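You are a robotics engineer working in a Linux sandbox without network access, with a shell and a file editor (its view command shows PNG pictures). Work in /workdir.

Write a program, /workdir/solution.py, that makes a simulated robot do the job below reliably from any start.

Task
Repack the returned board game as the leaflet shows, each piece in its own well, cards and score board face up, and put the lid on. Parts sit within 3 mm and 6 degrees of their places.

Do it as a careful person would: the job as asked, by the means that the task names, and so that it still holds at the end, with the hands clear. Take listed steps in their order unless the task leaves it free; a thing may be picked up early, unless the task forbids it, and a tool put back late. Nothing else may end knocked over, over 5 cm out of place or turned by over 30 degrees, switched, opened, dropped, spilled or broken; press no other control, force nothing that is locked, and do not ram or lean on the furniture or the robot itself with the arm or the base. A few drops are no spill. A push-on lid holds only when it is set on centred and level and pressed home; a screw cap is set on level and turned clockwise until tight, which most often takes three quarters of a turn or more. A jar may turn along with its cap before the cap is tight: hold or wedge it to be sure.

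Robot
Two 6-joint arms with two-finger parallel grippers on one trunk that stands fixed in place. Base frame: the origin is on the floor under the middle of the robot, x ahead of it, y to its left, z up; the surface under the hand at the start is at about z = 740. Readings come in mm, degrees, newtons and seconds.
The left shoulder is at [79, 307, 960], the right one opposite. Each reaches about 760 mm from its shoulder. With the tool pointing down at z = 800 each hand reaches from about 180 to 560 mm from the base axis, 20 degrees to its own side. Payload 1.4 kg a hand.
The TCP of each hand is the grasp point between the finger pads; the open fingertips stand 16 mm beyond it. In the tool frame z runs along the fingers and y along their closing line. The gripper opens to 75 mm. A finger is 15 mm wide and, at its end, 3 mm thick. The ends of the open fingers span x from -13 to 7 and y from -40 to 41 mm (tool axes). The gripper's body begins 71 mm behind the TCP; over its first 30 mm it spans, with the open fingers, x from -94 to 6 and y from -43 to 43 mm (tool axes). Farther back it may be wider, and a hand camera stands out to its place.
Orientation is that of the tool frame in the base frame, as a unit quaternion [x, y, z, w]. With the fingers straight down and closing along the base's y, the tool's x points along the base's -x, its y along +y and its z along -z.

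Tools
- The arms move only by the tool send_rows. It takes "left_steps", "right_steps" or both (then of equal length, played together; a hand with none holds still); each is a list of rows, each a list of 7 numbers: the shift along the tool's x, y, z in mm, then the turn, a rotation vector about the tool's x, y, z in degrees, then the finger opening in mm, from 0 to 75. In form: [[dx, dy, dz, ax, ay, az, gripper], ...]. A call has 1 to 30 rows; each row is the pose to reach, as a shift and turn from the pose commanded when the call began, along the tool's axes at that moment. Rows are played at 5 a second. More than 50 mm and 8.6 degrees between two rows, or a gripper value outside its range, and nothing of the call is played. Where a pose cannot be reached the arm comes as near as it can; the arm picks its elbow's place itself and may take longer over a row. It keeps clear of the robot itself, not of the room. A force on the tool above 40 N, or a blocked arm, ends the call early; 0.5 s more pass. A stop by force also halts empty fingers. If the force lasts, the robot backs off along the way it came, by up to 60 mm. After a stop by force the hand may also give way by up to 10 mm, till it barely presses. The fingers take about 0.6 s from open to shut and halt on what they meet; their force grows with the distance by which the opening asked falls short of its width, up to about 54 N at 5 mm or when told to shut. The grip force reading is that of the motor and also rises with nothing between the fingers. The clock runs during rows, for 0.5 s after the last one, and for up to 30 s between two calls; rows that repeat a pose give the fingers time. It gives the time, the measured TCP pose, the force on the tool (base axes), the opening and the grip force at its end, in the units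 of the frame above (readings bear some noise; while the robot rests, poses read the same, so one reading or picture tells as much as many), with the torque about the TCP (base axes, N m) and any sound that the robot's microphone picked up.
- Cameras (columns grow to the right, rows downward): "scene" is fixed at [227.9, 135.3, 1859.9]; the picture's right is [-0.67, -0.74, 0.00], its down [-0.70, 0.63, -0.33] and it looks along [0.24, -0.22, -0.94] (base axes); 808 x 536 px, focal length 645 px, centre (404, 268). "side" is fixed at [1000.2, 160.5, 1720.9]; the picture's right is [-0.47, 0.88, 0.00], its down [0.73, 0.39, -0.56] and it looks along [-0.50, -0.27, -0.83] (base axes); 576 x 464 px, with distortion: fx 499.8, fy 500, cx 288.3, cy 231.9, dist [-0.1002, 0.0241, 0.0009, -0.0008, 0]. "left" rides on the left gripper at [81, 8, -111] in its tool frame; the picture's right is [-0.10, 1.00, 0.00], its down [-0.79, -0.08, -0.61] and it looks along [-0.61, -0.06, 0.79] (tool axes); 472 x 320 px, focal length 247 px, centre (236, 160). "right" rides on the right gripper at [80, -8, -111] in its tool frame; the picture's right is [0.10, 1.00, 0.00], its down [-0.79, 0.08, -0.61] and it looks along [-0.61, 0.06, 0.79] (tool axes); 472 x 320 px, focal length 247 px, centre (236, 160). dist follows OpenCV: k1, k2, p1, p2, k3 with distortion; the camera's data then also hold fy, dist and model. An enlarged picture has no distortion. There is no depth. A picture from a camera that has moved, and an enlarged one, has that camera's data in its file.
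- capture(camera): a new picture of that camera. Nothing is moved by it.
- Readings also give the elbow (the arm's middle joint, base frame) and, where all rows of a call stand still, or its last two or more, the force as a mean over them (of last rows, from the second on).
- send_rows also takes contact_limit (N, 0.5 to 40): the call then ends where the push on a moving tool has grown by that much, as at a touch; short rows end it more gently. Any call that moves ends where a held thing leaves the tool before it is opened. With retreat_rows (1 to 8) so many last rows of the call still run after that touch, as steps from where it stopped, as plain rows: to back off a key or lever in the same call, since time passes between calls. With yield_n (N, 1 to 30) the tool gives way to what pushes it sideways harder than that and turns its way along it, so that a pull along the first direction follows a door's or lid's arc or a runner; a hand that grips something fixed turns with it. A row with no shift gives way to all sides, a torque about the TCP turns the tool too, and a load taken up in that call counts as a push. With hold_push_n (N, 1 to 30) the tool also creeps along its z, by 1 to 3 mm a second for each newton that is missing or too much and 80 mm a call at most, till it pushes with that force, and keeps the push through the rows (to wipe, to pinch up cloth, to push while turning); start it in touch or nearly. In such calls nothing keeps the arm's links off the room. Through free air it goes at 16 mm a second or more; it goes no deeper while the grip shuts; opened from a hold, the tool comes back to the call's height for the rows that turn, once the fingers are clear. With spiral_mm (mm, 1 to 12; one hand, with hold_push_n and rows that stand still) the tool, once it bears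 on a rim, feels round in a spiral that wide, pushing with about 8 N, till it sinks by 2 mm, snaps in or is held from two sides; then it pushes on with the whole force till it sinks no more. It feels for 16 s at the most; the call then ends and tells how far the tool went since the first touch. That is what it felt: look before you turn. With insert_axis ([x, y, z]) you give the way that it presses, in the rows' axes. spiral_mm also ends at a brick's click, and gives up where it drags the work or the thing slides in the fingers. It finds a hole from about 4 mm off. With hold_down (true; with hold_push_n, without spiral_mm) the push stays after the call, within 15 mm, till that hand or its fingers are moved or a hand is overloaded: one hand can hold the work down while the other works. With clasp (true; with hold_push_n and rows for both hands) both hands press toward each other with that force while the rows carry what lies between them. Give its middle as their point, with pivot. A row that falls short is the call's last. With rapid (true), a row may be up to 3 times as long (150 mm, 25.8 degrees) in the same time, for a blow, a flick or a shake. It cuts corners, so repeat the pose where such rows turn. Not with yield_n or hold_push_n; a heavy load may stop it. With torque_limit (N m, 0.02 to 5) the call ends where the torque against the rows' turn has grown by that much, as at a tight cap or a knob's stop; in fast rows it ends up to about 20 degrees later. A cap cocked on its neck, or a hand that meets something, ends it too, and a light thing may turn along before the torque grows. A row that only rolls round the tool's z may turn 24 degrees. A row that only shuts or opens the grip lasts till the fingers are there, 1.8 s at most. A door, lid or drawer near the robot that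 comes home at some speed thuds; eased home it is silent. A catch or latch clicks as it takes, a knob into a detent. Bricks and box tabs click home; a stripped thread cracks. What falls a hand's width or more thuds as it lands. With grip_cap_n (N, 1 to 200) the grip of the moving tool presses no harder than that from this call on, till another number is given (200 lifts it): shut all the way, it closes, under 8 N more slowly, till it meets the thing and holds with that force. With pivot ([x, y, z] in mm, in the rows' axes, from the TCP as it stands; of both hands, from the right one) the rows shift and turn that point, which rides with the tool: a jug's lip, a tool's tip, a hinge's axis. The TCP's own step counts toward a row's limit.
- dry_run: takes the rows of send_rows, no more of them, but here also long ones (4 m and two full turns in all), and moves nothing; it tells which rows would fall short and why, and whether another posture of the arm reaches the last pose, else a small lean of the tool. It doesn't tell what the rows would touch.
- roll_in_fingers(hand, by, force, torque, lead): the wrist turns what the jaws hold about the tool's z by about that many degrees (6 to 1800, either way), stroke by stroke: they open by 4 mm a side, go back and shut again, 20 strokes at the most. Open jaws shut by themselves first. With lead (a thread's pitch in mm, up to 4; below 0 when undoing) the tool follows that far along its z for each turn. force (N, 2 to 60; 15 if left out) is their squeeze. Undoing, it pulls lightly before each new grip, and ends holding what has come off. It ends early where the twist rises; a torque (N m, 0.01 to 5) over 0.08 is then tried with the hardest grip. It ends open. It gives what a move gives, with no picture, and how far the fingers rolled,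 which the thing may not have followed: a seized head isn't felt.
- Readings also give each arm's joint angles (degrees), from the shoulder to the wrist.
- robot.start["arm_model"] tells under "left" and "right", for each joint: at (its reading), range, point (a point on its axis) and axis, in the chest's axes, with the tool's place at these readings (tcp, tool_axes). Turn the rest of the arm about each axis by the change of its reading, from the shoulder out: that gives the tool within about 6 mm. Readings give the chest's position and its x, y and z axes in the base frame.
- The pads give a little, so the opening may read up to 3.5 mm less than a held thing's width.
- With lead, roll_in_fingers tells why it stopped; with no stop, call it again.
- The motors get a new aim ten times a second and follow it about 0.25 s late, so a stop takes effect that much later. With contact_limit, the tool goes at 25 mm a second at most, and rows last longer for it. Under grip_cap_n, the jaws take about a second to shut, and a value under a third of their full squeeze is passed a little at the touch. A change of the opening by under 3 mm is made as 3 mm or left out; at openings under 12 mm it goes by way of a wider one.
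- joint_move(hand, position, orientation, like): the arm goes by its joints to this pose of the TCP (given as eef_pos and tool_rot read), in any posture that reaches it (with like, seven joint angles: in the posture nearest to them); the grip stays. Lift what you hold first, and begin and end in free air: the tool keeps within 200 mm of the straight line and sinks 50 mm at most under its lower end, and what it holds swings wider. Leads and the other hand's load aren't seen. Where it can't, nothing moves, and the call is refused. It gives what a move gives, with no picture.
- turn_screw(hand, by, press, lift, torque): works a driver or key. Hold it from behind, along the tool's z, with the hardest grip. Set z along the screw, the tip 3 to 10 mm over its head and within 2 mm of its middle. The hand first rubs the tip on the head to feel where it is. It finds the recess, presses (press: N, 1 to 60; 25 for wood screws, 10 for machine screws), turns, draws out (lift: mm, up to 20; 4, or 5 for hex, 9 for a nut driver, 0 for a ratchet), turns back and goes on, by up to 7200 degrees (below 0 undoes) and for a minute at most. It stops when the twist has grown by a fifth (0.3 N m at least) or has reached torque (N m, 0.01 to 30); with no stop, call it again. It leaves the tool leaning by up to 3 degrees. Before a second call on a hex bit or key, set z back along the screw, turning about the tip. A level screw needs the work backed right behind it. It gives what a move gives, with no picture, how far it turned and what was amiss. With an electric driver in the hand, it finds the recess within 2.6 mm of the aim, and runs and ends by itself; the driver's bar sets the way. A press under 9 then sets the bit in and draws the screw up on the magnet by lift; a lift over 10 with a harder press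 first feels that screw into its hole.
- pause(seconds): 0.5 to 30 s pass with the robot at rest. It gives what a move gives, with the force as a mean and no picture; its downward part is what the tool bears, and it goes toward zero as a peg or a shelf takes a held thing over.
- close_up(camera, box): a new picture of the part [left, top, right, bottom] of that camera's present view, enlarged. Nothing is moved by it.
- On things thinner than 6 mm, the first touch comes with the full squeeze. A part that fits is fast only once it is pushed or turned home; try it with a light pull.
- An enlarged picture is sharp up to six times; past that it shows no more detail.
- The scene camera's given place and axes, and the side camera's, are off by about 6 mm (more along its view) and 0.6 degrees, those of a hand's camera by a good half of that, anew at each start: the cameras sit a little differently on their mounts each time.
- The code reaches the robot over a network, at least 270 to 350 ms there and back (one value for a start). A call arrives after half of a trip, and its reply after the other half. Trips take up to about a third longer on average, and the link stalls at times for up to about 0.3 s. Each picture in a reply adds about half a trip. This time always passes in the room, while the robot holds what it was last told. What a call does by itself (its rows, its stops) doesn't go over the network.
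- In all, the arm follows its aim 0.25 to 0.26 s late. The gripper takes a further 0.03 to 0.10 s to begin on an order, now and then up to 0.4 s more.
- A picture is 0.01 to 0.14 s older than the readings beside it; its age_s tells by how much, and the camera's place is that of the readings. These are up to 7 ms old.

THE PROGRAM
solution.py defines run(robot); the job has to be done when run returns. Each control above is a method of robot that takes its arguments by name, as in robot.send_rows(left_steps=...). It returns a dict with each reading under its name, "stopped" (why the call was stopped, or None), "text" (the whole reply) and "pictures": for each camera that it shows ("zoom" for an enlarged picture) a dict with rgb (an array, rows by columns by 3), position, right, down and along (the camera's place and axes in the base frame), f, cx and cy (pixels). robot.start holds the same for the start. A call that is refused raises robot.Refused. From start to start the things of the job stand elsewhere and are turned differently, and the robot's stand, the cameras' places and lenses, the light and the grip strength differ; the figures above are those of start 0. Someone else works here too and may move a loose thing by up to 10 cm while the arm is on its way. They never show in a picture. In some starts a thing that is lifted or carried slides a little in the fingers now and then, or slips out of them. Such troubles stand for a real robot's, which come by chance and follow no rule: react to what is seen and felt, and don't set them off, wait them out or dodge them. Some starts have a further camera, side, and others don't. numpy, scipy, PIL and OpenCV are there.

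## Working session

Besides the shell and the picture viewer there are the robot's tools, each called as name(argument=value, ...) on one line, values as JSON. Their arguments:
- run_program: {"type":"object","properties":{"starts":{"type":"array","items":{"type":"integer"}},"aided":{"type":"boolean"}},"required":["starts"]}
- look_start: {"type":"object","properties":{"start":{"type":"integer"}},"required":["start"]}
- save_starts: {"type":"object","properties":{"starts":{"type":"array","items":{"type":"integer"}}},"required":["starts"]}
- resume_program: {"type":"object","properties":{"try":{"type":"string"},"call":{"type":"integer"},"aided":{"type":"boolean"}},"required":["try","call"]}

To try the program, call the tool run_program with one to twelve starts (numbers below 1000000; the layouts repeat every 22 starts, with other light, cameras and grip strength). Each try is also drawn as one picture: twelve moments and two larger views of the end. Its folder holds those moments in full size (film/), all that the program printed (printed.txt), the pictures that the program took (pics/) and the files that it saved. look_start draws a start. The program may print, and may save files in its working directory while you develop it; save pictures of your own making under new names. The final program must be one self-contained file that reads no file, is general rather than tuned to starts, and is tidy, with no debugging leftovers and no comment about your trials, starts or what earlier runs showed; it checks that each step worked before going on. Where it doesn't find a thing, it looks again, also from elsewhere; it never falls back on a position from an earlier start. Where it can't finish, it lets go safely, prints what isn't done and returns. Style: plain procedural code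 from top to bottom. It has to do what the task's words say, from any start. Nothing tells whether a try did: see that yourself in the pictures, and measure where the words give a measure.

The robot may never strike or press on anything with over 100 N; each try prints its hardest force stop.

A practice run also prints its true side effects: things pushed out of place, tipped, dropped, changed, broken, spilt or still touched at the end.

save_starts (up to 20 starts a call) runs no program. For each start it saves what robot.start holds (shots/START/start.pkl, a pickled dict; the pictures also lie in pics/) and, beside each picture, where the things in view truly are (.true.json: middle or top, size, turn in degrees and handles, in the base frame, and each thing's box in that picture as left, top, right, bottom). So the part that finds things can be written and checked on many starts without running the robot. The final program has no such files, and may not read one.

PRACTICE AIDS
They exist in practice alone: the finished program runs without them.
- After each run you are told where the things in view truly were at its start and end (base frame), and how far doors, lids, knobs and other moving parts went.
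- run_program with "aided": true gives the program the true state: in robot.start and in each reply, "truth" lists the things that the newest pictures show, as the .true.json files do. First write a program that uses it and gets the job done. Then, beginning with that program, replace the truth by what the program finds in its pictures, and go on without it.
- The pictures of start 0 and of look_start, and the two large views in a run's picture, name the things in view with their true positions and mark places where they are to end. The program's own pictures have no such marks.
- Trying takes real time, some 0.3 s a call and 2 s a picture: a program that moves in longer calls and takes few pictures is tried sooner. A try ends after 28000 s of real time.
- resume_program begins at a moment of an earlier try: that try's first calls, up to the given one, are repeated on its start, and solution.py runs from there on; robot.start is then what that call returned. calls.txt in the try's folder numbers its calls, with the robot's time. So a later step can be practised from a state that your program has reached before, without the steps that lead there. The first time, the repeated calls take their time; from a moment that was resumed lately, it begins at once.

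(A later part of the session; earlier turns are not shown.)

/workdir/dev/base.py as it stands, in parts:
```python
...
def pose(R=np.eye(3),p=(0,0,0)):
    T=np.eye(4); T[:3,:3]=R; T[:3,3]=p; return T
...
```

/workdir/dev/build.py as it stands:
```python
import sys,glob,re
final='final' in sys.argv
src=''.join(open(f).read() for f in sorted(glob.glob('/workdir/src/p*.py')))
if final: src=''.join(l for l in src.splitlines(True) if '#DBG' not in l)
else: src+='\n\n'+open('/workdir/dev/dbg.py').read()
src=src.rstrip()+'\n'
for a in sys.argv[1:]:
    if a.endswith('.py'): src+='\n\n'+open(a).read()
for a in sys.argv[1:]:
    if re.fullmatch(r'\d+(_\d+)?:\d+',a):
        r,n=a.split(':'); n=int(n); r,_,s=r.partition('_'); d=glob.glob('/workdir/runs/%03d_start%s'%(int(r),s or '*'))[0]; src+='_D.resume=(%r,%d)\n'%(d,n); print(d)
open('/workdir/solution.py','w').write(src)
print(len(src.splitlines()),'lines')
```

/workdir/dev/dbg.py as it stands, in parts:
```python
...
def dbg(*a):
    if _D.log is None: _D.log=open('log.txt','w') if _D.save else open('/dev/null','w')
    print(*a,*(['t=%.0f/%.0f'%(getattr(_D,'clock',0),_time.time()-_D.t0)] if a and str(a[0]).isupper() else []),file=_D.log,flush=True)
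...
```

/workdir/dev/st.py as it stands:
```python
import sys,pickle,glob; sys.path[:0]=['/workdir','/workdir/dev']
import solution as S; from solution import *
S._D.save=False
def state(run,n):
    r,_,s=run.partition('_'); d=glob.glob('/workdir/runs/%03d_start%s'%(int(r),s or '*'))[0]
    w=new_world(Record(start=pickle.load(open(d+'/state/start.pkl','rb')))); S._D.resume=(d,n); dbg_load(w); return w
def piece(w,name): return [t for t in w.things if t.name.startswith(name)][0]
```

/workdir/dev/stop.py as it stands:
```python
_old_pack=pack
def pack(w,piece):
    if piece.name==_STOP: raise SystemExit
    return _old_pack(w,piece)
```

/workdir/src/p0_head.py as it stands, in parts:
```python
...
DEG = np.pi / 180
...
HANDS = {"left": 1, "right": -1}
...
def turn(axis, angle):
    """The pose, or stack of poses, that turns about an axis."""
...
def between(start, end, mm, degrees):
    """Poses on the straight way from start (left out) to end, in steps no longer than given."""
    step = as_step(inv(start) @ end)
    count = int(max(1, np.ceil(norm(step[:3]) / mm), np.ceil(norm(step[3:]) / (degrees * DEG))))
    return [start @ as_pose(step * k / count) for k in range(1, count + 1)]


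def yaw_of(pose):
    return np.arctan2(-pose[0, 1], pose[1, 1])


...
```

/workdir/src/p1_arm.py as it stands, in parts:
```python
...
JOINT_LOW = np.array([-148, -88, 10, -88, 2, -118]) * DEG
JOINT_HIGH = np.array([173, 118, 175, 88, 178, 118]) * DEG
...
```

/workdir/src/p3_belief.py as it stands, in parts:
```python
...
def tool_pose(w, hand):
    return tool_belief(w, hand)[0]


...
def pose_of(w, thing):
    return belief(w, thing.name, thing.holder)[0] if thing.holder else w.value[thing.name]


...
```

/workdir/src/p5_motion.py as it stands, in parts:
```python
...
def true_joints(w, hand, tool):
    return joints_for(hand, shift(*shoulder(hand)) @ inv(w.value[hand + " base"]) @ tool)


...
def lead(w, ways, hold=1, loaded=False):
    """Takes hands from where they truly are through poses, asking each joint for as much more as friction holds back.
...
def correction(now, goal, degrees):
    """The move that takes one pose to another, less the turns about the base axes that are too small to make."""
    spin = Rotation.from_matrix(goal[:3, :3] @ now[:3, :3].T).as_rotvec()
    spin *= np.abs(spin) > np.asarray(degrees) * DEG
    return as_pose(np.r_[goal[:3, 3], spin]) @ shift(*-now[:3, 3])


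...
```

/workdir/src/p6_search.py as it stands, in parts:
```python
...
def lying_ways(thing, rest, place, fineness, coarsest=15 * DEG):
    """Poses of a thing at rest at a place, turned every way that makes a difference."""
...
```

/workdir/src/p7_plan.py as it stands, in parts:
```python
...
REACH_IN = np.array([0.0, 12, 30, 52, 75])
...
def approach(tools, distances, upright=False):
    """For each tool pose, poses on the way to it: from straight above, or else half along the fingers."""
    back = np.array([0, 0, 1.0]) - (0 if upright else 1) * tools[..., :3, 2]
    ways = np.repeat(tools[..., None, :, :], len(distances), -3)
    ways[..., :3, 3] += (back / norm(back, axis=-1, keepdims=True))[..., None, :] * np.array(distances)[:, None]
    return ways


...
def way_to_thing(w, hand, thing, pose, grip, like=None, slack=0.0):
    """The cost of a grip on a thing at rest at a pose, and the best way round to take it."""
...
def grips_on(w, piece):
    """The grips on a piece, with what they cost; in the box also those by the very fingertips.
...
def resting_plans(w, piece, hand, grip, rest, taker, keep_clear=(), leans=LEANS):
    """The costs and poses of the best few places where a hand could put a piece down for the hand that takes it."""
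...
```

```bash
cd /workdir && sed -n 150,260p src/p5_motion.py; sed -n 64,140p src/p3_belief.py; sed -n 364,392p runs/072_start166/log.txt | cut -c1-140
```

```text
def travel(w, hand, tool, hold=2):
    swing(w, hand, joints_to_command(w, hand, tool), hold)


def slide(w, hand, tool, mm=15.0, hold=1):
    """Goes in a straight line to a pose."""
    start = commanded_joints(w, hand)
    start = w.value[hand + " base"] @ shift(*-shoulder(hand)) @ tool_at(hand, start + joint_error(w, hand, start))
    way = [joints_to_command(w, hand, pose) for pose in between(start, tool, mm, 5)]
    play(w, {hand: way + way[-1:] * hold})


def lead(w, ways, hold=1, loaded=False):
    """Takes hands from where they truly are through poses, asking each joint for as much more as friction holds back.

    Loaded hands also keep the push that they have.
    """
    paths = {}
    for hand, way in ways.items():
        arm = w.arms[hand]
        moves = true_joints(w, hand, np.array(way)) - true_joints(w, hand, tool_pose(w, hand))
        going = np.clip((moves - np.vstack([np.zeros((4, 6)), moves])[:len(way)]) / (0.06 * DEG), -1, 1)
        extra = going * FRICTION + (1 - np.abs(going)) * arm.extra * loaded
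        path = list((commanded_joints(w, hand) - arm.extra if loaded else arm.joints + DROOP) + moves + extra)
        paths[hand], arm.extra = path + path[-1:] * hold, np.nan_to_num(extra[-1])
    play(w, paths)


def correction(now, goal, degrees):
    """The move that takes one pose to another, less the turns about the base axes that are too small to make."""
    spin = Rotation.from_matrix(goal[:3, :3] @ now[:3, :3].T).as_rotvec()
    spin *= np.abs(spin) > np.asarray(degrees) * DEG
    return as_pose(np.r_[goal[:3, 3], spin]) @ shift(*-now[:3, 3])


def close_in(w, hand, rider, goal, mm, degrees, tries=3, pace=4.0):
    """Steers a frame that rides on the tool to a goal, till the readings put it within mm on each axis."""
    for _ in range(tries):
        tool = tool_pose(w, hand)
        move = correction(tool @ rider, goal, degrees)
        if (np.abs((goal - tool @ rider)[:3, 3]) < mm).all() and np.allclose(move[:3, :3], np.eye(3)):
            return
        lead(w, {hand: between(tool, move @ tool, pace, 2)})


def set_fingers(w, hand, opening, hold=1, **options):
    w.arms[hand].opening = float(np.clip(opening, 0, 75))
    play(w, {hand: [commanded_joints(w, hand)] * (1 + hold)}, **options)


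def rise(w, hand, height=95.0):
    """Lifts the hand until all that it carries is that high above the table, or as far as it reaches."""
    tool, balls = tool_pose(w, hand), carried_balls(w, hand)
    lack = TABLE + height - (carry(tool, balls[:, :3])[:, 2] - balls[:, 3]).min()
    for lift in np.arange(lack, 0, -10):
        for target in (raised(tool, lift), shift(-0.3 * lift, 0, lift) @ tool):
            if np.isfinite(strain(w, hand, target, SLACK)):
                return slide(w, hand, target, 22, 0)


def park(w, hand):
    """Swings an arm out of the way and out of the scene camera's view; what it holds stays over the mat."""
    arm, pose = w.arms[hand], tool_at(hand, PARKED)
    if arm.parked:
        return
    if w.overview:
        rise(w, hand)
        if held_by(w, hand):
            return swing(w, hand, WAITING)
        swing(w, hand, PARKED, 0)
    try:
        note_reply(w, w.robot.joint_move(hand=hand, position=pose[:3, 3].tolist(),
                                         orientation=Rotation.from_matrix(pose[:3, :3]).as_quat().tolist()))
        arm.command = pose
    except w.robot.Refused:
        swing(w, hand, PARKED)
    arm.parked = True


def take_over(w, hand):
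    park(w, other_hand(hand))
    rise(w, hand)


def viewpoints(w, hand, point, distances, leans=(0,), margin=35):
    """Tool poses from which the hand's camera sees a point, with their costs."""
    mount, away = w.value[hand], point - shoulder(hand)
    bearings = np.arctan2(away[1], away[0]) + np.arange(-90, 91, 15) * DEG
    tilts = np.array([-25, -12, 0, 12, 25, 38])
    axes = (turn(Z, bearings)[:, None, None] @ turn(Y, -tilts * DEG)[:, None] @ turn(X, np.array(leans) * DEG)
            @ DOWN).reshape(-1, 4, 4)
    tools = np.concatenate([shift(*point) @ axes @ shift(*-carry(mount, [(0, -0.17 * d, d)])[0]) for d in distances])
    cost = strain(w, hand, tools) + (1 + (tools @ mount)[:, 2, 2]) * 2
    tools, cost = tools[np.isfinite(cost)], cost[np.isfinite(cost)]
    if len(tools):
        solids = obstacles(w)
        free = clearance(tools, carried_balls(w, hand)[::3], solids) > margin
        free &= ~blocked((tools @ mount)[:, :3, 3], point, [s for s in solids if gaps(point, s) > 1])
        tools, cost = tools[free], cost[free]
    return tools, cost


def go_and_see(w, hand, point, distances, like=None):
    """Takes the hand's camera to where it sees a point, if possible in a posture like a given one."""
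    tools, cost = viewpoints(w, hand, point, distances)
    if not len(tools):
        return False
    like = w.arms[hand].joints if like is None else true_joints(w, hand, like)
    rise(w, hand, 60)

def note_joints(w, hand, joints):
    """Takes in a new reading; the more a joint has turned, the less is known of its play."""
    arm, at = w.arms[hand], w.index[hand + " play"]
    keep = 0.97 * np.exp(-np.abs(joints - arm.joints) / (0.8 * DEG))
    arm.lead = np.clip(arm.lead + (joints - arm.joints) / (0.2 * DEG), -1, 1)
    arm.joints = joints
    w.value[hand + " play"] *= keep
    w.cov[at] *= keep[:, None]
    w.cov[:, at] *= keep
    w.cov[at, at] += np.diag((1 - keep ** 2) * PLAY_SPREAD ** 2)


def joint_error(w, hand, joints):
    return w.value[hand + " offset"] + w.value[hand + " sag"] * weight_torques(hand, joints)


def tool_belief(w, hand):
    """The tool's true pose, and how it changes with the unknowns."""
    read, lead = w.arms[hand].joints, w.arms[hand].lead
    loose = w.value[hand + " play"] + w.value[hand + " bend"] - w.value[hand + " lash"] * lead
    poses = link_poses(hand, read + joint_error(w, hand, read) + loose)
    by_joint = np.stack([adjoint(inv(poses[-1]) @ pose)[:, 3 + axis] for pose, axis in zip(poses, JOINT_AXES)], 1)
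    by_joint *= joint_signs(hand)
    slope = np.zeros((6, len(w.cov)))
    for name in (" offset", " play", " bend"):
        slope[:, w.index[hand + name]] = by_joint
    slope[:, w.index[hand + " sag"]] = by_joint * weight_torques(hand, read)
    slope[:, w.index[hand + " lash"]] = -by_joint * lead
    from_base = shift(*-shoulder(hand)) @ poses[-1]
    slope[:, w.index[hand + " base"]] = adjoint(inv(from_base))
    return w.value[hand + " base"] @ from_base, slope


def belief(w, name, holder):
    """The pose of a camera or thing, which may ride on a hand, and how it changes with the unknowns."""
    base, slope = tool_belief(w, holder) if holder else (np.eye(4), np.zeros((6, len(w.cov))))
    if name is None:
        return base, slope
    slope = adjoint(inv(w.value[name])) @ slope
    slope[:, w.index[name]] += np.eye(6)
    return base @ w.value[name], slope


def tool_pose(w, hand):
    return tool_belief(w, hand)[0]


def camera_belief(w, camera):
    return belief(w, camera, camera if camera in HANDS else None)


def pose_of(w, thing):
    return belief(w, thing.name, thing.holder)[0] if thing.holder else w.value[thing.name]


def loosen(w, thing, doubt):
    """Adds doubt about a thing's pose: along the base's axes, or about the pads along the axes of its holder."""
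    pose, at = w.value[thing.name], w.index[thing.name]
    inward = adjoint(inv(pose) @ shift(*(PAD if thing.holder else pose[:3, 3])))
    inward[5] *= 0.01 if thing.round else 1
    w.cov[at, at] += inward @ np.diag(doubt ** 2) @ inward.T


def forget(w, name, doubt=np.zeros(6)):
    at = w.index[name]
    w.cov[at] = w.cov[:, at] = 0
    w.cov[at, at] = np.diag(doubt ** 2)


def suppose(w, thing, pose, doubt, holder=None):
    """Forgets what was known of a thing and takes it to be at a pose."""
    forget(w, thing.name)
    w.value[thing.name] = inv(tool_pose(w, holder)) @ pose if holder else pose.copy()
    thing.found, thing.holder = True, holder
    loosen(w, thing, doubt)

  fit 208 left red pawn f870 n75 share 1.00 step [0.12 0.01 0.11] [-0.02  0.33 -0.  ] chi 0.5 
  fit 209 left box f343 n433 share 0.87 step [ 0.42 -0.47  0.04] [ 0.08 -0.06  0.11] chi 1.6 
  fit 210 left box f306 n351 share 0.87 step [ 0.08 -1.29 -0.51] [-0.11 -0.14 -0.09] chi 1.9 
  fit 211 left red pawn f675 n77 share 0.94 step [0.16 0.08 0.25] [ 0.37 -0.51  0.  ] chi 0.9 
  fit 212 left box f675 n113 share 0.98 step [ 1.33 -1.02  1.19] [-0.21 -0.38  0.11] chi 2.7 
  look [-0.37  0.3   0.38] [-2.15 -0.12  3.91] [ 5.1 -8.4 -1.2]
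  fit 213 left red pawn f672 n77 share 0.92 step [ 0.08 -0.02  0.16] [-0.18 -0.06 -0.  ] chi 0.3 
  fit 214 left box f672 n115 share 0.98 step [ 0.69 -0.92  0.56] [-0.17 -0.21  0.04] chi 1.7 
  look [-0.19  0.27  0.35] [-2.18 -0.25  4.17] [ 0.5 -0.1 -1.8]
  fit 215 left red pawn f671 n77 share 0.90 step [0.06 0.04 0.08] [ 0.11 -0.    0.  ] chi 0.2 
  fit 216 left box f671 n114 share 0.99 step [ 0.57 -0.95  0.56] [-0.18 -0.17  0.01] chi 1.4 
  look [-0.26  0.3   0.35] [-2.3  -0.46  4.49] [-0.3 -0.1 -1.7]
  fit 217 left red pawn f670 n57 share 0.75 step [0.2  0.03 0.12] [ 0.05 -0.55  0.  ] chi 0.8 
  fit 218 left box f670 n108 share 0.94 step [ 0.36  0.03 -1.37] [0.   0.07 0.11] chi 2.2 
  look [0.37 1.3  0.28] [-3.06 -1.29  0.95] [ 2.1 -5.5 10.2]
  fit 219 left red pawn f668 n77 share 0.97 step [-0.1   0.01  0.04] [ 0.05  0.74 -0.01] chi 0.9 
  fit 220 left box f668 n117 share 0.97 step [ 0.04 -0.51  0.82] [-0.1  -0.15  0.04] chi 1.6 
  look [0.38 0.72 0.01] [-3.72 -1.8   5.87] [ 0.1 -1.2 -0.9]
  fit 221 left red pawn f670 n76 share 0.97 step [0.02 0.01 0.06] [ 0.01  0.12 -0.  ] chi 0.2 
  fit 222 left box f670 n112 share 0.97 step [ 0.39 -0.71  0.54] [-0.16 -0.15  0.02] chi 1.3 
  look [0.15 0.55 0.  ] [-2.3  -0.95  3.25] [ 4.9 -7.7 -0.7]
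  fit 223 left red pawn f670 n76 share 0.97 step [0.03 0.01 0.06] [-0.01  0.04 -0.  ] chi 0.1 
  fit 224 left box f670 n112 share 0.97 step [-0.13 -0.79  0.45] [-0.11 -0.09 -0.05] chi 1.3 
  look [ 0.11  0.53 -0.02] [-2.29 -0.94  3.38] [ 4.9 -7.3 -1.5]
  fit 225 left red pawn f670 n75 share 0.97 step [ 0.02 -0.01  0.12] [-0.11  0.21 -0.01] chi 0.3 
  fit 226 left box f670 n108 share 0.96 step [-0.02  0.14 -1.12] [0.06 0.16 0.09] chi 1.8 
  look [ 0.4   1.04 -0.25] [-3.04 -1.2   1.19] [ 1.7 -4.1  9.5]
  fit 227 left red pawn f670 n75 share 0.96 step [ 0.05 -0.01  0.08] [ 0.01  0.05 -0.  ] chi 0.2 
  fit 228 left box f670 n110 share 0.98 step [ 0.66 -0.01  1.2 ] [-0.1  -0.17  0.03] chi 2.1 
```

```bash
cd /workdir && grep -n "== state" runs/072_start166/log.txt | awk -F: '$1>330 && $1<360'; grep -n "^PLAY_SPREAD\|^LASH\|^OFFSET_SPREAD\|^SAG" src/*.py; cat > dev/x.py <<'E'
_STOP='blue pawn'
def close_in(w, hand, rider, goal, mm, degrees, tries=3, pace=4.0):
    for _ in range(tries):
        tool = tool_pose(w, hand)
        move = correction(tool @ rider, goal, degrees)
        if (np.abs((goal - tool @ rider)[:3, 3]) < mm).all() and np.allclose(move[:3, :3], np.eye(3)):
            return
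        q0=w.arms[hand].joints; want=true_joints(w,hand,move@tool)-true_joints(w,hand,tool); p0=w.value[hand+' play'].copy()
        lead(w, {hand: between(tool, move @ tool, pace, 2)})
        dbg('   CI',(tool@rider-goal)[:3,3].round(1),'->',(tool_pose(w,hand)@rider-goal)[:3,3].round(1),'want',(want/DEG).round(2),'got',((w.arms[hand].joints-q0)/DEG).round(2),'play',(p0/DEG).round(2))
E
cat > dev/o10.py <<'E'
from st import *
w=state('72_168',605); p=piece(w,'red pawn'); pose=pose_of(w,p); print(pose.round(2))
for hand in HANDS:
    for c,g in grips_on(w,p):
        k=way_to_thing(w,hand,p,pose,g)[0]
        t=np.degrees(np.arccos(-g[0][2,2]))
        if 55<t<100: print(hand,round(t),round(k,1),len(resting_plans(w,p,hand,g,p.rests[0],hand)))
E
cd dev; python o10.py
```

```text
334:== state 363
351:== state 383
src/p3_belief.py:4:OFFSET_SPREAD = np.array([1, 1, 1, 3, 3, 3]) * DEG
src/p3_belief.py:5:SAG = np.array([0, 0.07, 0.07, 0.7, 0.7, 0.3]) * DEG
src/p3_belief.py:6:LASH = np.array([0.15, 0.06, 0.03, 0.05, 0.09, 0.05]) * DEG
src/p3_belief.py:7:PLAY_SPREAD = np.array([0.11, 0.08, 0.08, 0.13, 0.13, 0.13]) * DEG
[[ -0.1   -0.     0.99 409.36]
 [ -0.     1.     0.   240.94]
 [ -0.99   0.    -0.1  747.65]
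 [  0.     0.     0.     1.  ]]
left 58 inf 6
left 67 inf 6
left 80 0.1 0
left 96 0.0 0
right 58 inf 6
right 67 inf 5
right 80 inf 0
right 96 inf 0
```

```bash
cd /workdir && cat > dev/o10.py <<'E'
from st import *
w=state('72_168',605); p=piece(w,'red pawn')
g=[g for c,g in grips_on(w,p) if round(np.degrees(np.arccos(-g[0][2,2])))==67][0]
for t in w.things:
    if t is not p and t is not w.box: t.found=False
for x in (250,290,330,370,410,450,490,530):
    print(x,' '.join(''.join(('%d'%min(9,c) if np.isfinite(c) else '.') for pose in lying_ways(p,p.rests[1],(x,y),16,45*DEG) for c in [way_to_thing(w,'left',p,pose,g)[0]]) for y in (160,200,240,320,400)))
print([round(yaw_of(q@turn(Y,-90*DEG))/DEG) for q in lying_ways(p,p.rests[1],(x,0),16,45*DEG)])
print(JOINT_LOW/DEG,JOINT_HIGH/DEG)
pose=pose_of(w,p); tools=pose@p.turns@g[0]; k=np.argmin(tools[:,2,2]); print(true_joints(w,'left',approach(tools[k],REACH_IN))/DEG)
E
cd dev; python o10.py; cd ..; python dev/build.py dev/stop.py dev/x.py 72_166:383
```

```text
250 .00......... 000......... 000........0 000.......00 000.......00
290 1000........ 0000........ 0000.......0 0000.....000 0000.....000
330 0000........ 0000.......2 00000......0 00000...0000 00000....000
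370 .000........ .000........ .0000....... .0000...0000 ..0000...000
410 ..00........ ..00........ ..000.....0. ..000...000. ...00....00.
450 ..00........ ..00........ ..000...1... ...00...000. ...00....00.
490 ..20........ ...0.....1.. ...01...00.. ...00...00.. ...10....0..
530 ...0....0... ...0....0... ...01...0... ...00...00.. ....0....0..
[0, 30, 60, 90, 120, 150, 180, -150, -120, -90, -60, -30]
[-148.  -88.   10.  -88.    2. -118.] [173. 118. 175.  88. 178. 118.]
[[  7.29  75.24  47.63  86.42  86.3    6.38]
 [  7.24  74.99  45.38  88.93  86.32   6.33]
 [  7.16  75.04  41.2   93.06  86.36   6.27]
 [  7.07  76.16  34.03  99.11  86.4    6.19]
 [  6.98  82.2   16.72 110.39  86.45   6.11]]
/workdir/runs/072_start166
2687 lines
```

resume_program(try="072_start166", call=383)

```text
start 166: the program ran to its end; ended at 1454 s after 544 calls; force stops 0; side effects: none; picture: runs/073_start166/film.png
truly, at the start (base frame, mm): blue game box middle [384.0, -11.0, 764.0], turned 166.0 degrees; game pawn middle [658.0, 312.0, 756.0], turned -109.0 degrees; game pawn middle [647.0, 402.0, 756.0], turned 10.0 degrees; game pawn middle [334.0, 135.0, 756.0], turned -88.0 degrees; game pawn middle [682.0, 173.0, 756.0], turned -10.0 degrees; game die middle [594.0, -136.0, 749.0], turned -51.0 degrees; game die middle [643.0, -12.0, 749.0], turned 161.0 degrees; sand timer middle [458.0, 416.0, 775.0], turned 70.0 degrees; token tub middle [486.0, 240.0, 753.0], turned 27.0 degrees; card pack middle [568.0, 125.0, 749.0], turned 174.0 degrees; card pack middle [456.0, 333.0, 749.0], turned 114.0 degrees; score board middle [408.0, -259.0, 746.0], turned -114.0 degrees; picture lid middle [586.0, -282.0, 756.0], turned 87.0 degrees
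truly, at the end (base frame, mm): blue game box middle [314.0, -40.0, 764.0], turned 91.0 degrees; game pawn middle [359.0, -124.0, 761.0], turned 163.0 degrees; game pawn middle [356.0, -93.0, 761.0], turned 95.0 degrees; game pawn middle [334.0, 135.0, 756.0], turned -88.0 degrees; game pawn middle [682.0, 173.0, 756.0], turned -10.0 degrees; game die middle [362.0, 42.0, 762.0], turned -89.0 degrees; game die middle [364.0, 6.0, 762.0], turned -179.0 degrees; sand timer middle [331.0, 22.0, 761.0], turned -179.0 degrees; token tub middle [282.0, 39.0, 759.0], turned 43.0 degrees; card pack middle [284.0, -104.0, 763.0], turned 91.0 degrees; card pack middle [283.0, -26.0, 763.0], turned 91.0 degrees; score board middle [408.0, -259.0, 746.0], turned -114.0 degrees; picture lid middle [586.0, -282.0, 756.0], turned 87.0 degrees
Trouble: the red pawn does not go into its well.
Trouble: the red pawn does not go into its well.
Trouble: a move ended early: left hand out of reach, approached as far as the arm can.
Trouble: the red pawn is not where it was.
Trouble: the red pawn does not go into its well.
```

```bash
cd /workdir && grep "CI\|look" runs/073_start166/log.txt | sed 's/  */ /g; s/ t=.*//' | head -44 | cut -c1-200
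```

```text
 CI [ 2.3 0.6 57.9] -> [-1. -0.4 1.3] want [ -0.02 4.85 6.23 -11.08 0. -0.02] got [ 0.06 4.64 6.36 -10.9 0.13 0.12] play [ 0. -0.01 -0.01 -0.05 -0.02 0. ]
 CI [-1.4 -0.4 19.1] -> [-0.5 0.5 0.4] want [-0.03 2.47 0.64 -3.1 0. -0.03] got [-0.15 2.39 0.77 -3.17 0.01 0.03] play [-0. 0.05 0.03 -0.08 -0.05 0. ]
 CI [ 3. -2.5 34.7] -> [ 0.3 -0.8 0.1] want [ 0.21 0.85 6.42 -7.28 0. 0.21] got [ 0.27 1.29 5.69 -6.75 0.18 0.41] play [-0.02 -0. 0.03 0.05 -0.03 -0.05]
 CI [ 0.9 -1.4 6.5] -> [ 0.9 -1.4 2.1] want [ 0.02 -0. 1.53 -1.53 -0. 0.02] got [ 0.02 0.13 0.9 -1.05 0.1 -0.08] play [-0.06 -0.01 0.04 0.15 -0.04 -0.02]
 CI [ 0.9 -1.4 2.1] -> [-0. -1.2 1.1] want [ 0.01 -0.31 1.07 -0.76 -0. 0.01] got [ 0.1 -0.06 0.27 -0.16 0.15 0.1 ] play [-0.06 -0.01 0.01 0.04 -0.03 -0.01]
 CI [-0. -1.2 1.1] -> [ 0.1 -0.6 0.5] want [-0.07 -0.18 0.62 -0.44 0. -0.07] got [-0.17 -0.05 0.19 -0.1 -0.1 -0.28] play [-0.05 -0.01 0.01 0.03 -0.03 -0.01]
 look [-0.19 0.29 0.52] [-1.49 -0.28 2.6 ] [ 5. -8.1 -1.5]
 CI [ 0.3 -1.5 0.1] -> [ 0.2 -0.5 -0.7] want [-0.07 -0.39 0.77 -0.38 0. -0.07] got [-0.02 -0.44 0.8 -0.51 0.19 -0.02] play [-0.05 0.08 0.06 0.12 -0.12 -0.08]
 look [-0.23 0.29 0.49] [-2.28 -0.89 3.54] [-1.4 1.2 -1.9]
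 CI [ 0.9 -2.3 1.1] -> [ 0.3 -0.7 -0.3] want [-0.05 -0.6 1.38 -0.79 0. -0.05] got [-0.03 -0.55 1.15 -0.69 0.12 -0.04] play [-0.06 0.08 0.06 0.13 -0.14 -0.1 ]
 look [-0.23 0.24 0.47] [-2.45 -1.07 3.86] [-1.3 0.7 -2.2]
 CI [ 1.1 -2.4 4.9] -> [ 0.2 -0.9 1.5] want [-0.04 -0.37 1.85 -1.48 0. -0.04] got [ 0.03 -0.54 1.6 -1.21 0.07 -0.09] play [-0.06 0.07 0.05 0.12 -0.15 -0.12]
 CI [ 0.2 -0.9 5.5] -> [0.7 0.1 2.7] want [-0.03 0.19 0.93 -1.13 0. -0.03] got [ 0.09 -0.05 0.85 -0.88 0.46 0.09] play [-0.05 0.03 0.01 0.03 -0.13 -0.1 ]
 look [-0.01 0.67 0.34] [-2.55 -1.16 0.99] [ 3.3 -6.2 9.1]
 CI [ 1.2 -2.6 -1.5] -> [ 1.9 -2.4 -0.6] want [-0.05 -0.89 1.34 -0.45 -0. -0.05] got [ 0. -0.64 0.6 -0.54 0.28 0.08] play [-0.01 -0.09 -0.03 0.09 -0.03 -0.08]
 CI [ 1.9 -2.4 -0.6] -> [-0.4 -2.1 0.3] want [ 0.04 -0.87 1.52 -0.64 0. 0.04] got [ 0.22 -0.49 0.67 -0.18 0. 0.09] play [-0.01 -0.04 -0.01 0.05 -0.02 -0.07]
 CI [-0.4 -2.1 0.3] -> [ 0.2 -1.8 0.6] want [-0.17 -0.4 0.84 -0.43 -0. -0.17] got [-0.17 -0.01 -0.04 0.06 -0. -0.17] play [-0.01 -0.02 -0.01 0.04 -0.02 -0.06]
 look [0.14 0.71 0.29] [-2.96 -1.54 3.27] [ 5.5 -8.5 -2. ]
 CI [ 1.6 -2.9 0.8] -> [ 0.1 -0.6 -0.9] want [-0.03 -0.85 1.81 -0.95 -0. -0.03] got [ 0.04 -0.45 1.03 -0.43 0.12 0.04] play [-0.1 0.11 0.04 0.02 -0.05 -0.04]
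 look [0.01 0.65 0.29] [-2.22 -1.09 2.76] [ 5.8 -9.1 -0.8]
 CI [ 1.1 -2.2 0.3] -> [-0.4 -0.2 -0.7] want [-0.03 -0.65 1.31 -0.66 -0. -0.03] got [ 0.05 -0.62 1.2 -0.58 0.1 -0.01] play [-0.12 0.11 0.04 0.02 -0.04 -0.04]
 look [0.09 0.52 0.26] [-1.81 -0.72 2.95] [ 5.9 -9.6 -1.8]
 CI [ 0.7 -1.8 4. ] -> [ 0.5 -1.5 2.1] want [-0.03 -0.21 1.34 -1.13 -0. -0.03] got [ 0.04 -0.5 1.19 -1.14 0.18 0.05] play [-0.14 0.09 0.03 0.04 -0.04 -0.05]
 CI [ 0.5 -1.5 6.1] -> [0.5 0.2 2.8] want [-0.03 0.09 1.28 -1.37 -0. -0.03] got [ 0.05 -0.04 0.95 -0.85 0.41 -0.07] play [-0.13 0.05 0.01 0.01 -0.03 -0.04]
 look [0.36 1.13 0.02] [-2.95 -0.66 1.19] [ 2.1 -4.2 7.9]
 CI [-0.3 -3.2 -1.3] -> [-0.5 -1.1 -1.8] want [-0.23 -0.8 1.22 -0.42 -0. -0.23] got [-0.3 -0.85 1.25 -0.72 0. -0.56] play [-0.07 -0.09 -0.05 0.05 0. -0.03]
 CI [-0.5 -1.1 -1.8] -> [-1.4 0.9 -0.5] want [-0.13 -0.32 0.18 0.14 -0. -0.13] got [-0.06 -0.5 0.6 0.11 0.09 -0.18] play [-0.05 -0.03 -0.01 0.02 0. -0.02]
 CI [-1.4 0.9 -0.5] -> [ 0.4 -0.5 1.6] want [-0.09 0.37 -0.81 0.44 -0. -0.09] got [-0.12 0.36 -0.87 0.51 -0. -0.12] play [-0.04 -0.02 -0. 0.02 0. -0.01]
 look [ 0.43 1.01 -0.57] [-1.59 -2.54 4.57] [-5.3 7.5 0.5]
 CI [ 1.6 -1.8 2.1] -> [ 0.2 -1.5 1.8] want [ 0.05 -0.48 1.41 -0.93 0. 0.05] got [ 0.23 -0.63 0.92 -0.67 0.11 0.09] play [-0.09 0. -0.01 -0.01 -0.03 -0.03]
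 CI [ 0.2 -1.5 1.8] -> [-0.3 -0.2 0.3] want [-0.07 -0.23 0.86 -0.64 -0. -0.07] got [-0.01 -0. 0.36 -0.15 0.1 -0.01] play [-0.06 0. -0. -0. -0.02 -0.03]
 look [ 0.41 1. -0.6 ] [-1.08 -2.21 3.53] [ 5.4 -8. -1.5]
 CI [ 1.3 -1.3 1. ] -> [ 0.6 -1.8 1. ] want [ 0.04 -0.4 1.01 -0.61 0. 0.04] got [ 0.18 -0.46 0.68 -0.61 0.15 0.04] play [-0.15 0.11 0.05 0.01 -0.03 -0.03]
 CI [ 0.6 -1.8 1. ] -> [-0.1 -0.6 0.1] want [-0.06 -0.41 1.01 -0.6 -0. -0.06] got [-0.06 -0.14 0.51 -0.22 -0.06 -0.05] play [-0.12 0.06 0.02 0.01 -0.02 -0.02]
 look [ 0.5 0.97 -0.73] [-2.07 -1.61 3.73] [ 4. -7.2 -1.5]
 CI [ 0.7 -2.3 4.7] -> [ 0.3 -1.2 2.4] want [-0.07 -0.24 1.58 -1.34 -0. -0.07] got [-0.01 -0.4 1.09 -0.94 0.16 0.01] play [-0.11 0.1 0.04 0.01 -0.05 -0.02]
 CI [ 0.3 -1.1 6.4] -> [1. 0.1 3.4] want [-0.03 0.23 1.09 -1.32 -0. -0.03] got [ 0.01 0.14 0.71 -0.79 0.41 0.01] play [-0.11 0.06 0.01 0. -0.04 -0.02]
 look [ 0.94 1.35 -0.92] [-2.83 -1.91 1.24] [ 2.6 -5.5 8.3]
 CI [ 2.9 -2.5 -1.2] -> [-0.2 -2.2 -1.6] want [ 0.13 -1.07 1.73 -0.66 0. 0.13] got [ 0.32 -0.79 1.13 -0.69 0.2 0.43] play [-0.06 -0.06 -0.04 0.01 0.01 -0.02]
 CI [-0.2 -2.2 -1.6] -> [ 0.5 -1.8 1.5] want [-0.16 -0.58 0.73 -0.15 -0. -0.16] got [-0.16 -0.37 -0. 0.32 0.1 -0.16] play [-0.04 -0.02 -0.01 0.01 0.01 -0.01]
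 CI [ 0.5 -1.8 1.5] -> [-0.2 -0.7 0.6] want [-0.06 -0.34 1. -0.66 -0. -0.06] got [-0. -0.21 0.59 -0.38 -0. -0.13] play [-0.03 -0.01 -0.01 0. 0.01 -0.01]
 look [ 0.9 1.49 -0.82] [-2.41 -0.44 3.53] [ 5.4 -9.1 -2.6]
 CI [ 1.4 -2.1 1. ] -> [ 0.1 -0.5 -0.4] want [ 0.01 -0.58 1.35 -0.77 0. 0.01] got [ 0.09 -0.51 1.09 -0.67 0.11 0.06] play [-0.11 0.11 0.03 -0.02 -0.03 0.04]
 look [ 0.98 1.42 -0.82] [-2.51 -0.43 3.62] [ 0.4 -0.8 -2.1]
```

```bash
cd /workdir; ls src dev; wc -l src/*; cat src/p7_plan.py
```

```text
dev:
__pycache__
base.py
bias.py
boxviews.pkl
build.py
dbg.py
e.py
exp.py
exp_clasp.py
exp_die.py
exp_fric.py
exp_pull.py
f.sh
fake.py
far.py
fit1.pkl
fr.py
fr2.py
fr3.py
geo1.py
h18.py
jt.py
kin0.py
kin1.pkl
lay.py
layouts.pkl
leaf.py
leaflets.pkl
lk.py
log.sh
looks.py
m.sh
mont.py
o1.py
o10.py
o2.py
o3.py
o4.py
o5.py
o6.py
o7.py
o8.py
o9.py
pic.py
plot.py
r1.py
r2.py
r3.py
r4.py
refit.py
rep.py
run_a.py
run_b.py
seat.py
st.py
stop.py
sweep.py
t1.py
t2.py
t3.py
t4.py
t5.py
t6.py
t7.py
tab.py
tint.py
tint2.py
tints.pkl
truecam.pkl
truecam.py
tt.py
vis0.py
x.py

src:
p0_head.py
p1_arm.py
p2_things.py
p3_belief.py
p4_sight.py
p5_motion.py
p6_search.py
p7_plan.py
p8_pieces.py
p9_box.py
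pz_run.py
   105 src/p0_head.py
   114 src/p1_arm.py
   181 src/p2_things.py
   153 src/p3_belief.py
   379 src/p4_sight.py
   264 src/p5_motion.py
   357 src/p6_search.py
   175 src/p7_plan.py
   471 src/p8_pieces.py
   326 src/p9_box.py
    81 src/pz_run.py
  2606 total


# ---------------------------------------------------------------- planning grips

REACH_IN = np.array([0.0, 12, 30, 52, 75])
OPEN_TO_GRIP, OPEN_TO_RELEASE = 14.0, 6.0
SPOTS = np.array([(x, y) for x in range(250, 540, 40) for y in range(-400, 401, 40)], float)
# By how many degrees a piece may lean when it is let go on the mat.
LEANS, LEANS_AT_NEED = (0, -8, 8, -15, 15), (0, -8, 8, -15, 15, -25, 25, -40, 40)


def approach(tools, distances, upright=False):
    """For each tool pose, poses on the way to it: from straight above, or else half along the fingers."""
    back = np.array([0, 0, 1.0]) - (0 if upright else 1) * tools[..., :3, 2]
    ways = np.repeat(tools[..., None, :, :], len(distances), -3)
    ways[..., :3, 3] += (back / norm(back, axis=-1, keepdims=True))[..., None, :] * np.array(distances)[:, None]
    return ways


def best_way(w, hand, ways, opening, limits, extra=0.0, slack=0.0):
    """The least cost among ways of the tool, and that way's index.

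    Each limit gives solids, the least gap that the hand must keep from them, and a gap that is ample.
    A plan that is under way is given some mm of slack.
    """
    costs = strain(w, hand, ways, slack).max(1) + 2 * (1 + ways[:, 0, 2, 2]) + extra
    balls, best = hand_points(min(opening, 75)), (np.inf, 0)
    for k in np.argsort(costs):
        cost = costs[k]
        for solids, least, ample in limits:
            if cost < best[0]:
                gap = clearance(ways[k], balls, solids).min()
                cost += 2 * ramp(gap, ample, least) ** 2 if gap > least - slack else np.inf
        best = min(best, (cost, k))
    return best


def box_limits(w, box, but):
    """The limits for a hand that reaches into the box: the insert, the walls, and the pieces in their wells."""
    packed = [(box @ piece.seat, piece.size / 2) for piece in w.pieces if piece.packed and piece is not but]
    middle, half = w.box.solids[0]
    return [([(box @ shift(*middle), half)] + packed, 0.5, 1),
            ([(box @ shift(*middle), half) for middle, half in box_walls(12)], 1, 5)]


def opening_for(w, pose, grip):
    return min(grip[1] + (OPEN_TO_RELEASE + 1 if is_in_box(w, pose) else OPEN_TO_GRIP), 75)


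def way_to_thing(w, hand, thing, pose, grip, like=None, slack=0.0):
    """The cost of a grip on a thing at rest at a pose, and the best way round to take it."""
    poses = pose @ thing.turns
    tools = poses @ grip[0]
    limits = [([TABLE_SOLID, (pose, thing.size / 2 - 1)], 1, 1.1), (obstacles(w, [thing])[1:], 3, 18)]
    extra = 0 if like is None else np.nan_to_num(norm(true_joints(w, hand, tools) - like, axis=1))
    if is_in_box(w, pose):
        limits = [limits[0], (limits[1][0], 1, 1.1), *box_limits(w, pose_of(w, w.box), thing)]
    else:
        # The camera should not have to look through the box.
        shell = raised(pose_of(w, w.box), BOX_TOP / 2), w.box.size / 2 + 5
        extra = extra + 5 * blocked((tools @ w.value[hand])[:, :3, 3], pose[:3, 3], [shell])
    slack = max(slack, min(thing.failures / 2, SLACK - 0.5))
    cost, k = best_way(w, hand, approach(tools, REACH_IN), opening_for(w, pose, grip), limits, extra, slack)
    return cost, poses[k]


def way_to_rest(w, hand, piece, place, grip, leans=LEANS, slack=0.0):
    """The cost of putting a piece down at a place with a grip, its pose there, and the tool's."""
    best = (np.inf, place, None)
    for lean in leans:
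        if abs(lean) / 4 < best[0]:
            leaning = grip[0] @ shift(*PAD) @ turn(Y, lean * DEG) @ shift(*-PAD)
            cost, pose = way_to_thing(w, hand, piece, place, (leaning, grip[1]), slack=slack)
            lift = TABLE - extent(piece, pose @ leaning @ inv(grip[0]))[0][2]
            best = cheapest(best, (cost + abs(lean) / 4, pose, raised(pose @ leaning, lift)))
    return best


def way_to_seat(w, hand, piece, grip, box, slack=0.0):
    """The cost of putting a piece into a box with a grip, and the pose in the box at which to let it go."""
    seats, opening = piece.seat @ piece.turns, grip[1] + OPEN_TO_RELEASE
    balls, depth = hand_points(opening), piece.rim - extent(piece, piece.seat)[0][2]
    # The fingertips stay above the insert, the nearer to it the shallower the well is.
    lowest = (carry(seats @ grip[0], balls[:, :3])[..., 2] - balls[:, 3]).min(1)
    drops = np.maximum(0, INSERT_TOP + np.clip(depth / 8, 1.2, 2) - lowest)
    seats[:, 2, 3] += drops
    tools = box @ seats @ grip[0]
    upright = -tools[:, 2, 2]
    fits = (upright > np.cos((26 + 4 * slack) * DEG)) & (depth - drops > 4 - slack / 1.25)
    # The camera should see the piece over the box's wall.
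    corners, eyes = carry(seats, block(*piece.size)) + (0, 0, 10), (seats @ grip[0] @ w.value[hand])[:, None, :3, 3]
    crossings = corners + (eyes - corners) * np.maximum(BOX_TOP - corners[..., 2:], 0) / (eyes - corners)[..., 2:]
    hidden = (np.abs(crossings[..., :2]) > (BOX_X - WALL, BOX_Y - WALL)).any(-1).mean(-1)
    extra = np.where(fits, 12 * (1 - upright) + 3 * hidden, np.inf)
    limits = box_limits(w, box, piece)
    if norm((box - pose_of(w, w.box))[:3]) < 5:
        limits.append((obstacles(w, [other for other in w.pieces if other.packed] + [piece, w.box]), 3, 18))
    cost, k = best_way(w, hand, approach(tools, REACH_IN[:4], True), opening, limits, extra, slack)
    return cost, seats[k]


def possible(options):
    """The options that can be done, cheapest first; each begins with its cost."""
    return sorted((option for option in options if np.isfinite(option[0])), key=lambda option: option[0])


def cheapest(*options):
    return min(options, key=lambda option: option[0])


def grips_on(w, piece):
    """The grips on a piece, with what they cost; in the box also those by the very fingertips.

    After failures the costs are shuffled, so that another grip gets its turn.
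    """
    backs = (0, 3, 5.5) if is_in_box(w, pose_of(w, piece)) else (0,)
    chance = np.random.default_rng(piece.failures)
    return [(back / 3 + chance.uniform(0, np.clip(piece.failures - 1, 0, 2)), (pose @ shift(z=-back), width))
            for back in backs for pose, width in piece.grips]


def ways_in(w, piece, box):
    return possible((cost + way_to_seat(w, hand, piece, grip, box)[0], hand, grip)
                    for hand in HANDS for cost, grip in grips_on(w, piece))


def direct_plan(w, piece, pose, entries):
    """The cost, the hand and the grip with which a piece best goes from a pose into its well."""
    best = (np.inf, None, None)
    for cost, hand, grip in entries:
        if cost < best[0]:
            best = cheapest(best, (cost + way_to_thing(w, hand, piece, pose, grip)[0], hand, grip))
    return best


def free_spots(w, thing, keep_clear=()):
    """Places on the mat with room for a thing, each with a cost that grows as the room shrinks."""
    points = np.c_[SPOTS, np.full(len(SPOTS), TABLE + 8)]
    solids = obstacles(w, [thing])[1:] + list(keep_clear)
    room = np.min([gaps(points, solid) for solid in solids], 0) - thing.size.max() / 2
    cost = np.where(room > 18, 2 * ramp(room, 70, 18) ** 2, np.inf)
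    cost += norm(SPOTS - pose_of(w, thing)[:2, 3], axis=1) / 600
    return possible(zip(cost, SPOTS))


def resting_plans(w, piece, hand, grip, rest, taker, keep_clear=(), leans=LEANS):
    """The costs and poses of the best few places where a hand could put a piece down for the hand that takes it."""
    tilts = np.degrees(np.arccos(np.clip(-(rest @ piece.turns @ grip[0])[:, 2, 2], -1, 1)))
    if tilts.min() > 60 + max(leans):
        return []
    spots = [(cost + max(abs(norm(spot - shoulder(either)[:2]) - 360) for either in (hand, taker)) / 120, spot)
             for cost, spot in free_spots(w, piece, keep_clear)]
    return possible((cost + way[0], way[1]) for cost, spot in possible(spots)[:6]
                    for pose in lying_ways(piece, rest, spot, 0.5 * piece.size.max(), 45 * DEG)
                    for way in [way_to_rest(w, hand, piece, pose, grip, leans)])


def staging_plan(w, piece, entries, keep_clear=()):
    """The cost, the hand, the grip and the pose for setting a piece down where it is easily put into its well."""
    pose = pose_of(w, piece)
    picks = possible((cost + way_to_thing(w, hand, piece, pose, grip)[0], hand, grip)
                     for hand in HANDS for cost, grip in grips_on(w, piece))
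    best = (np.inf, None, None, None)
    rests = possible((12 * round(tipping(piece, rest, piece.seat) / (90 * DEG)), rest) for rest in piece.rests)
    for wrong_way, rest in rests:
        for first, hand, grip in picks:
            if first + wrong_way >= best[0]:
                break
            taker = cheapest((np.inf, hand), *((cost + 2 * (other != hand), other) for cost, other, _ in entries))[1]
            for second, place in (plan for taker in dict.fromkeys((taker, hand))
                                  for plan in resting_plans(w, piece, hand, grip, rest, taker, keep_clear)[:10]):
                if first + second + wrong_way < best[0]:
                    third = wrong_way or min(direct_plan(w, piece, place, entries)[0], 8)
                    best = cheapest(best, (first + second + third, hand, grip, place))
    return best
```

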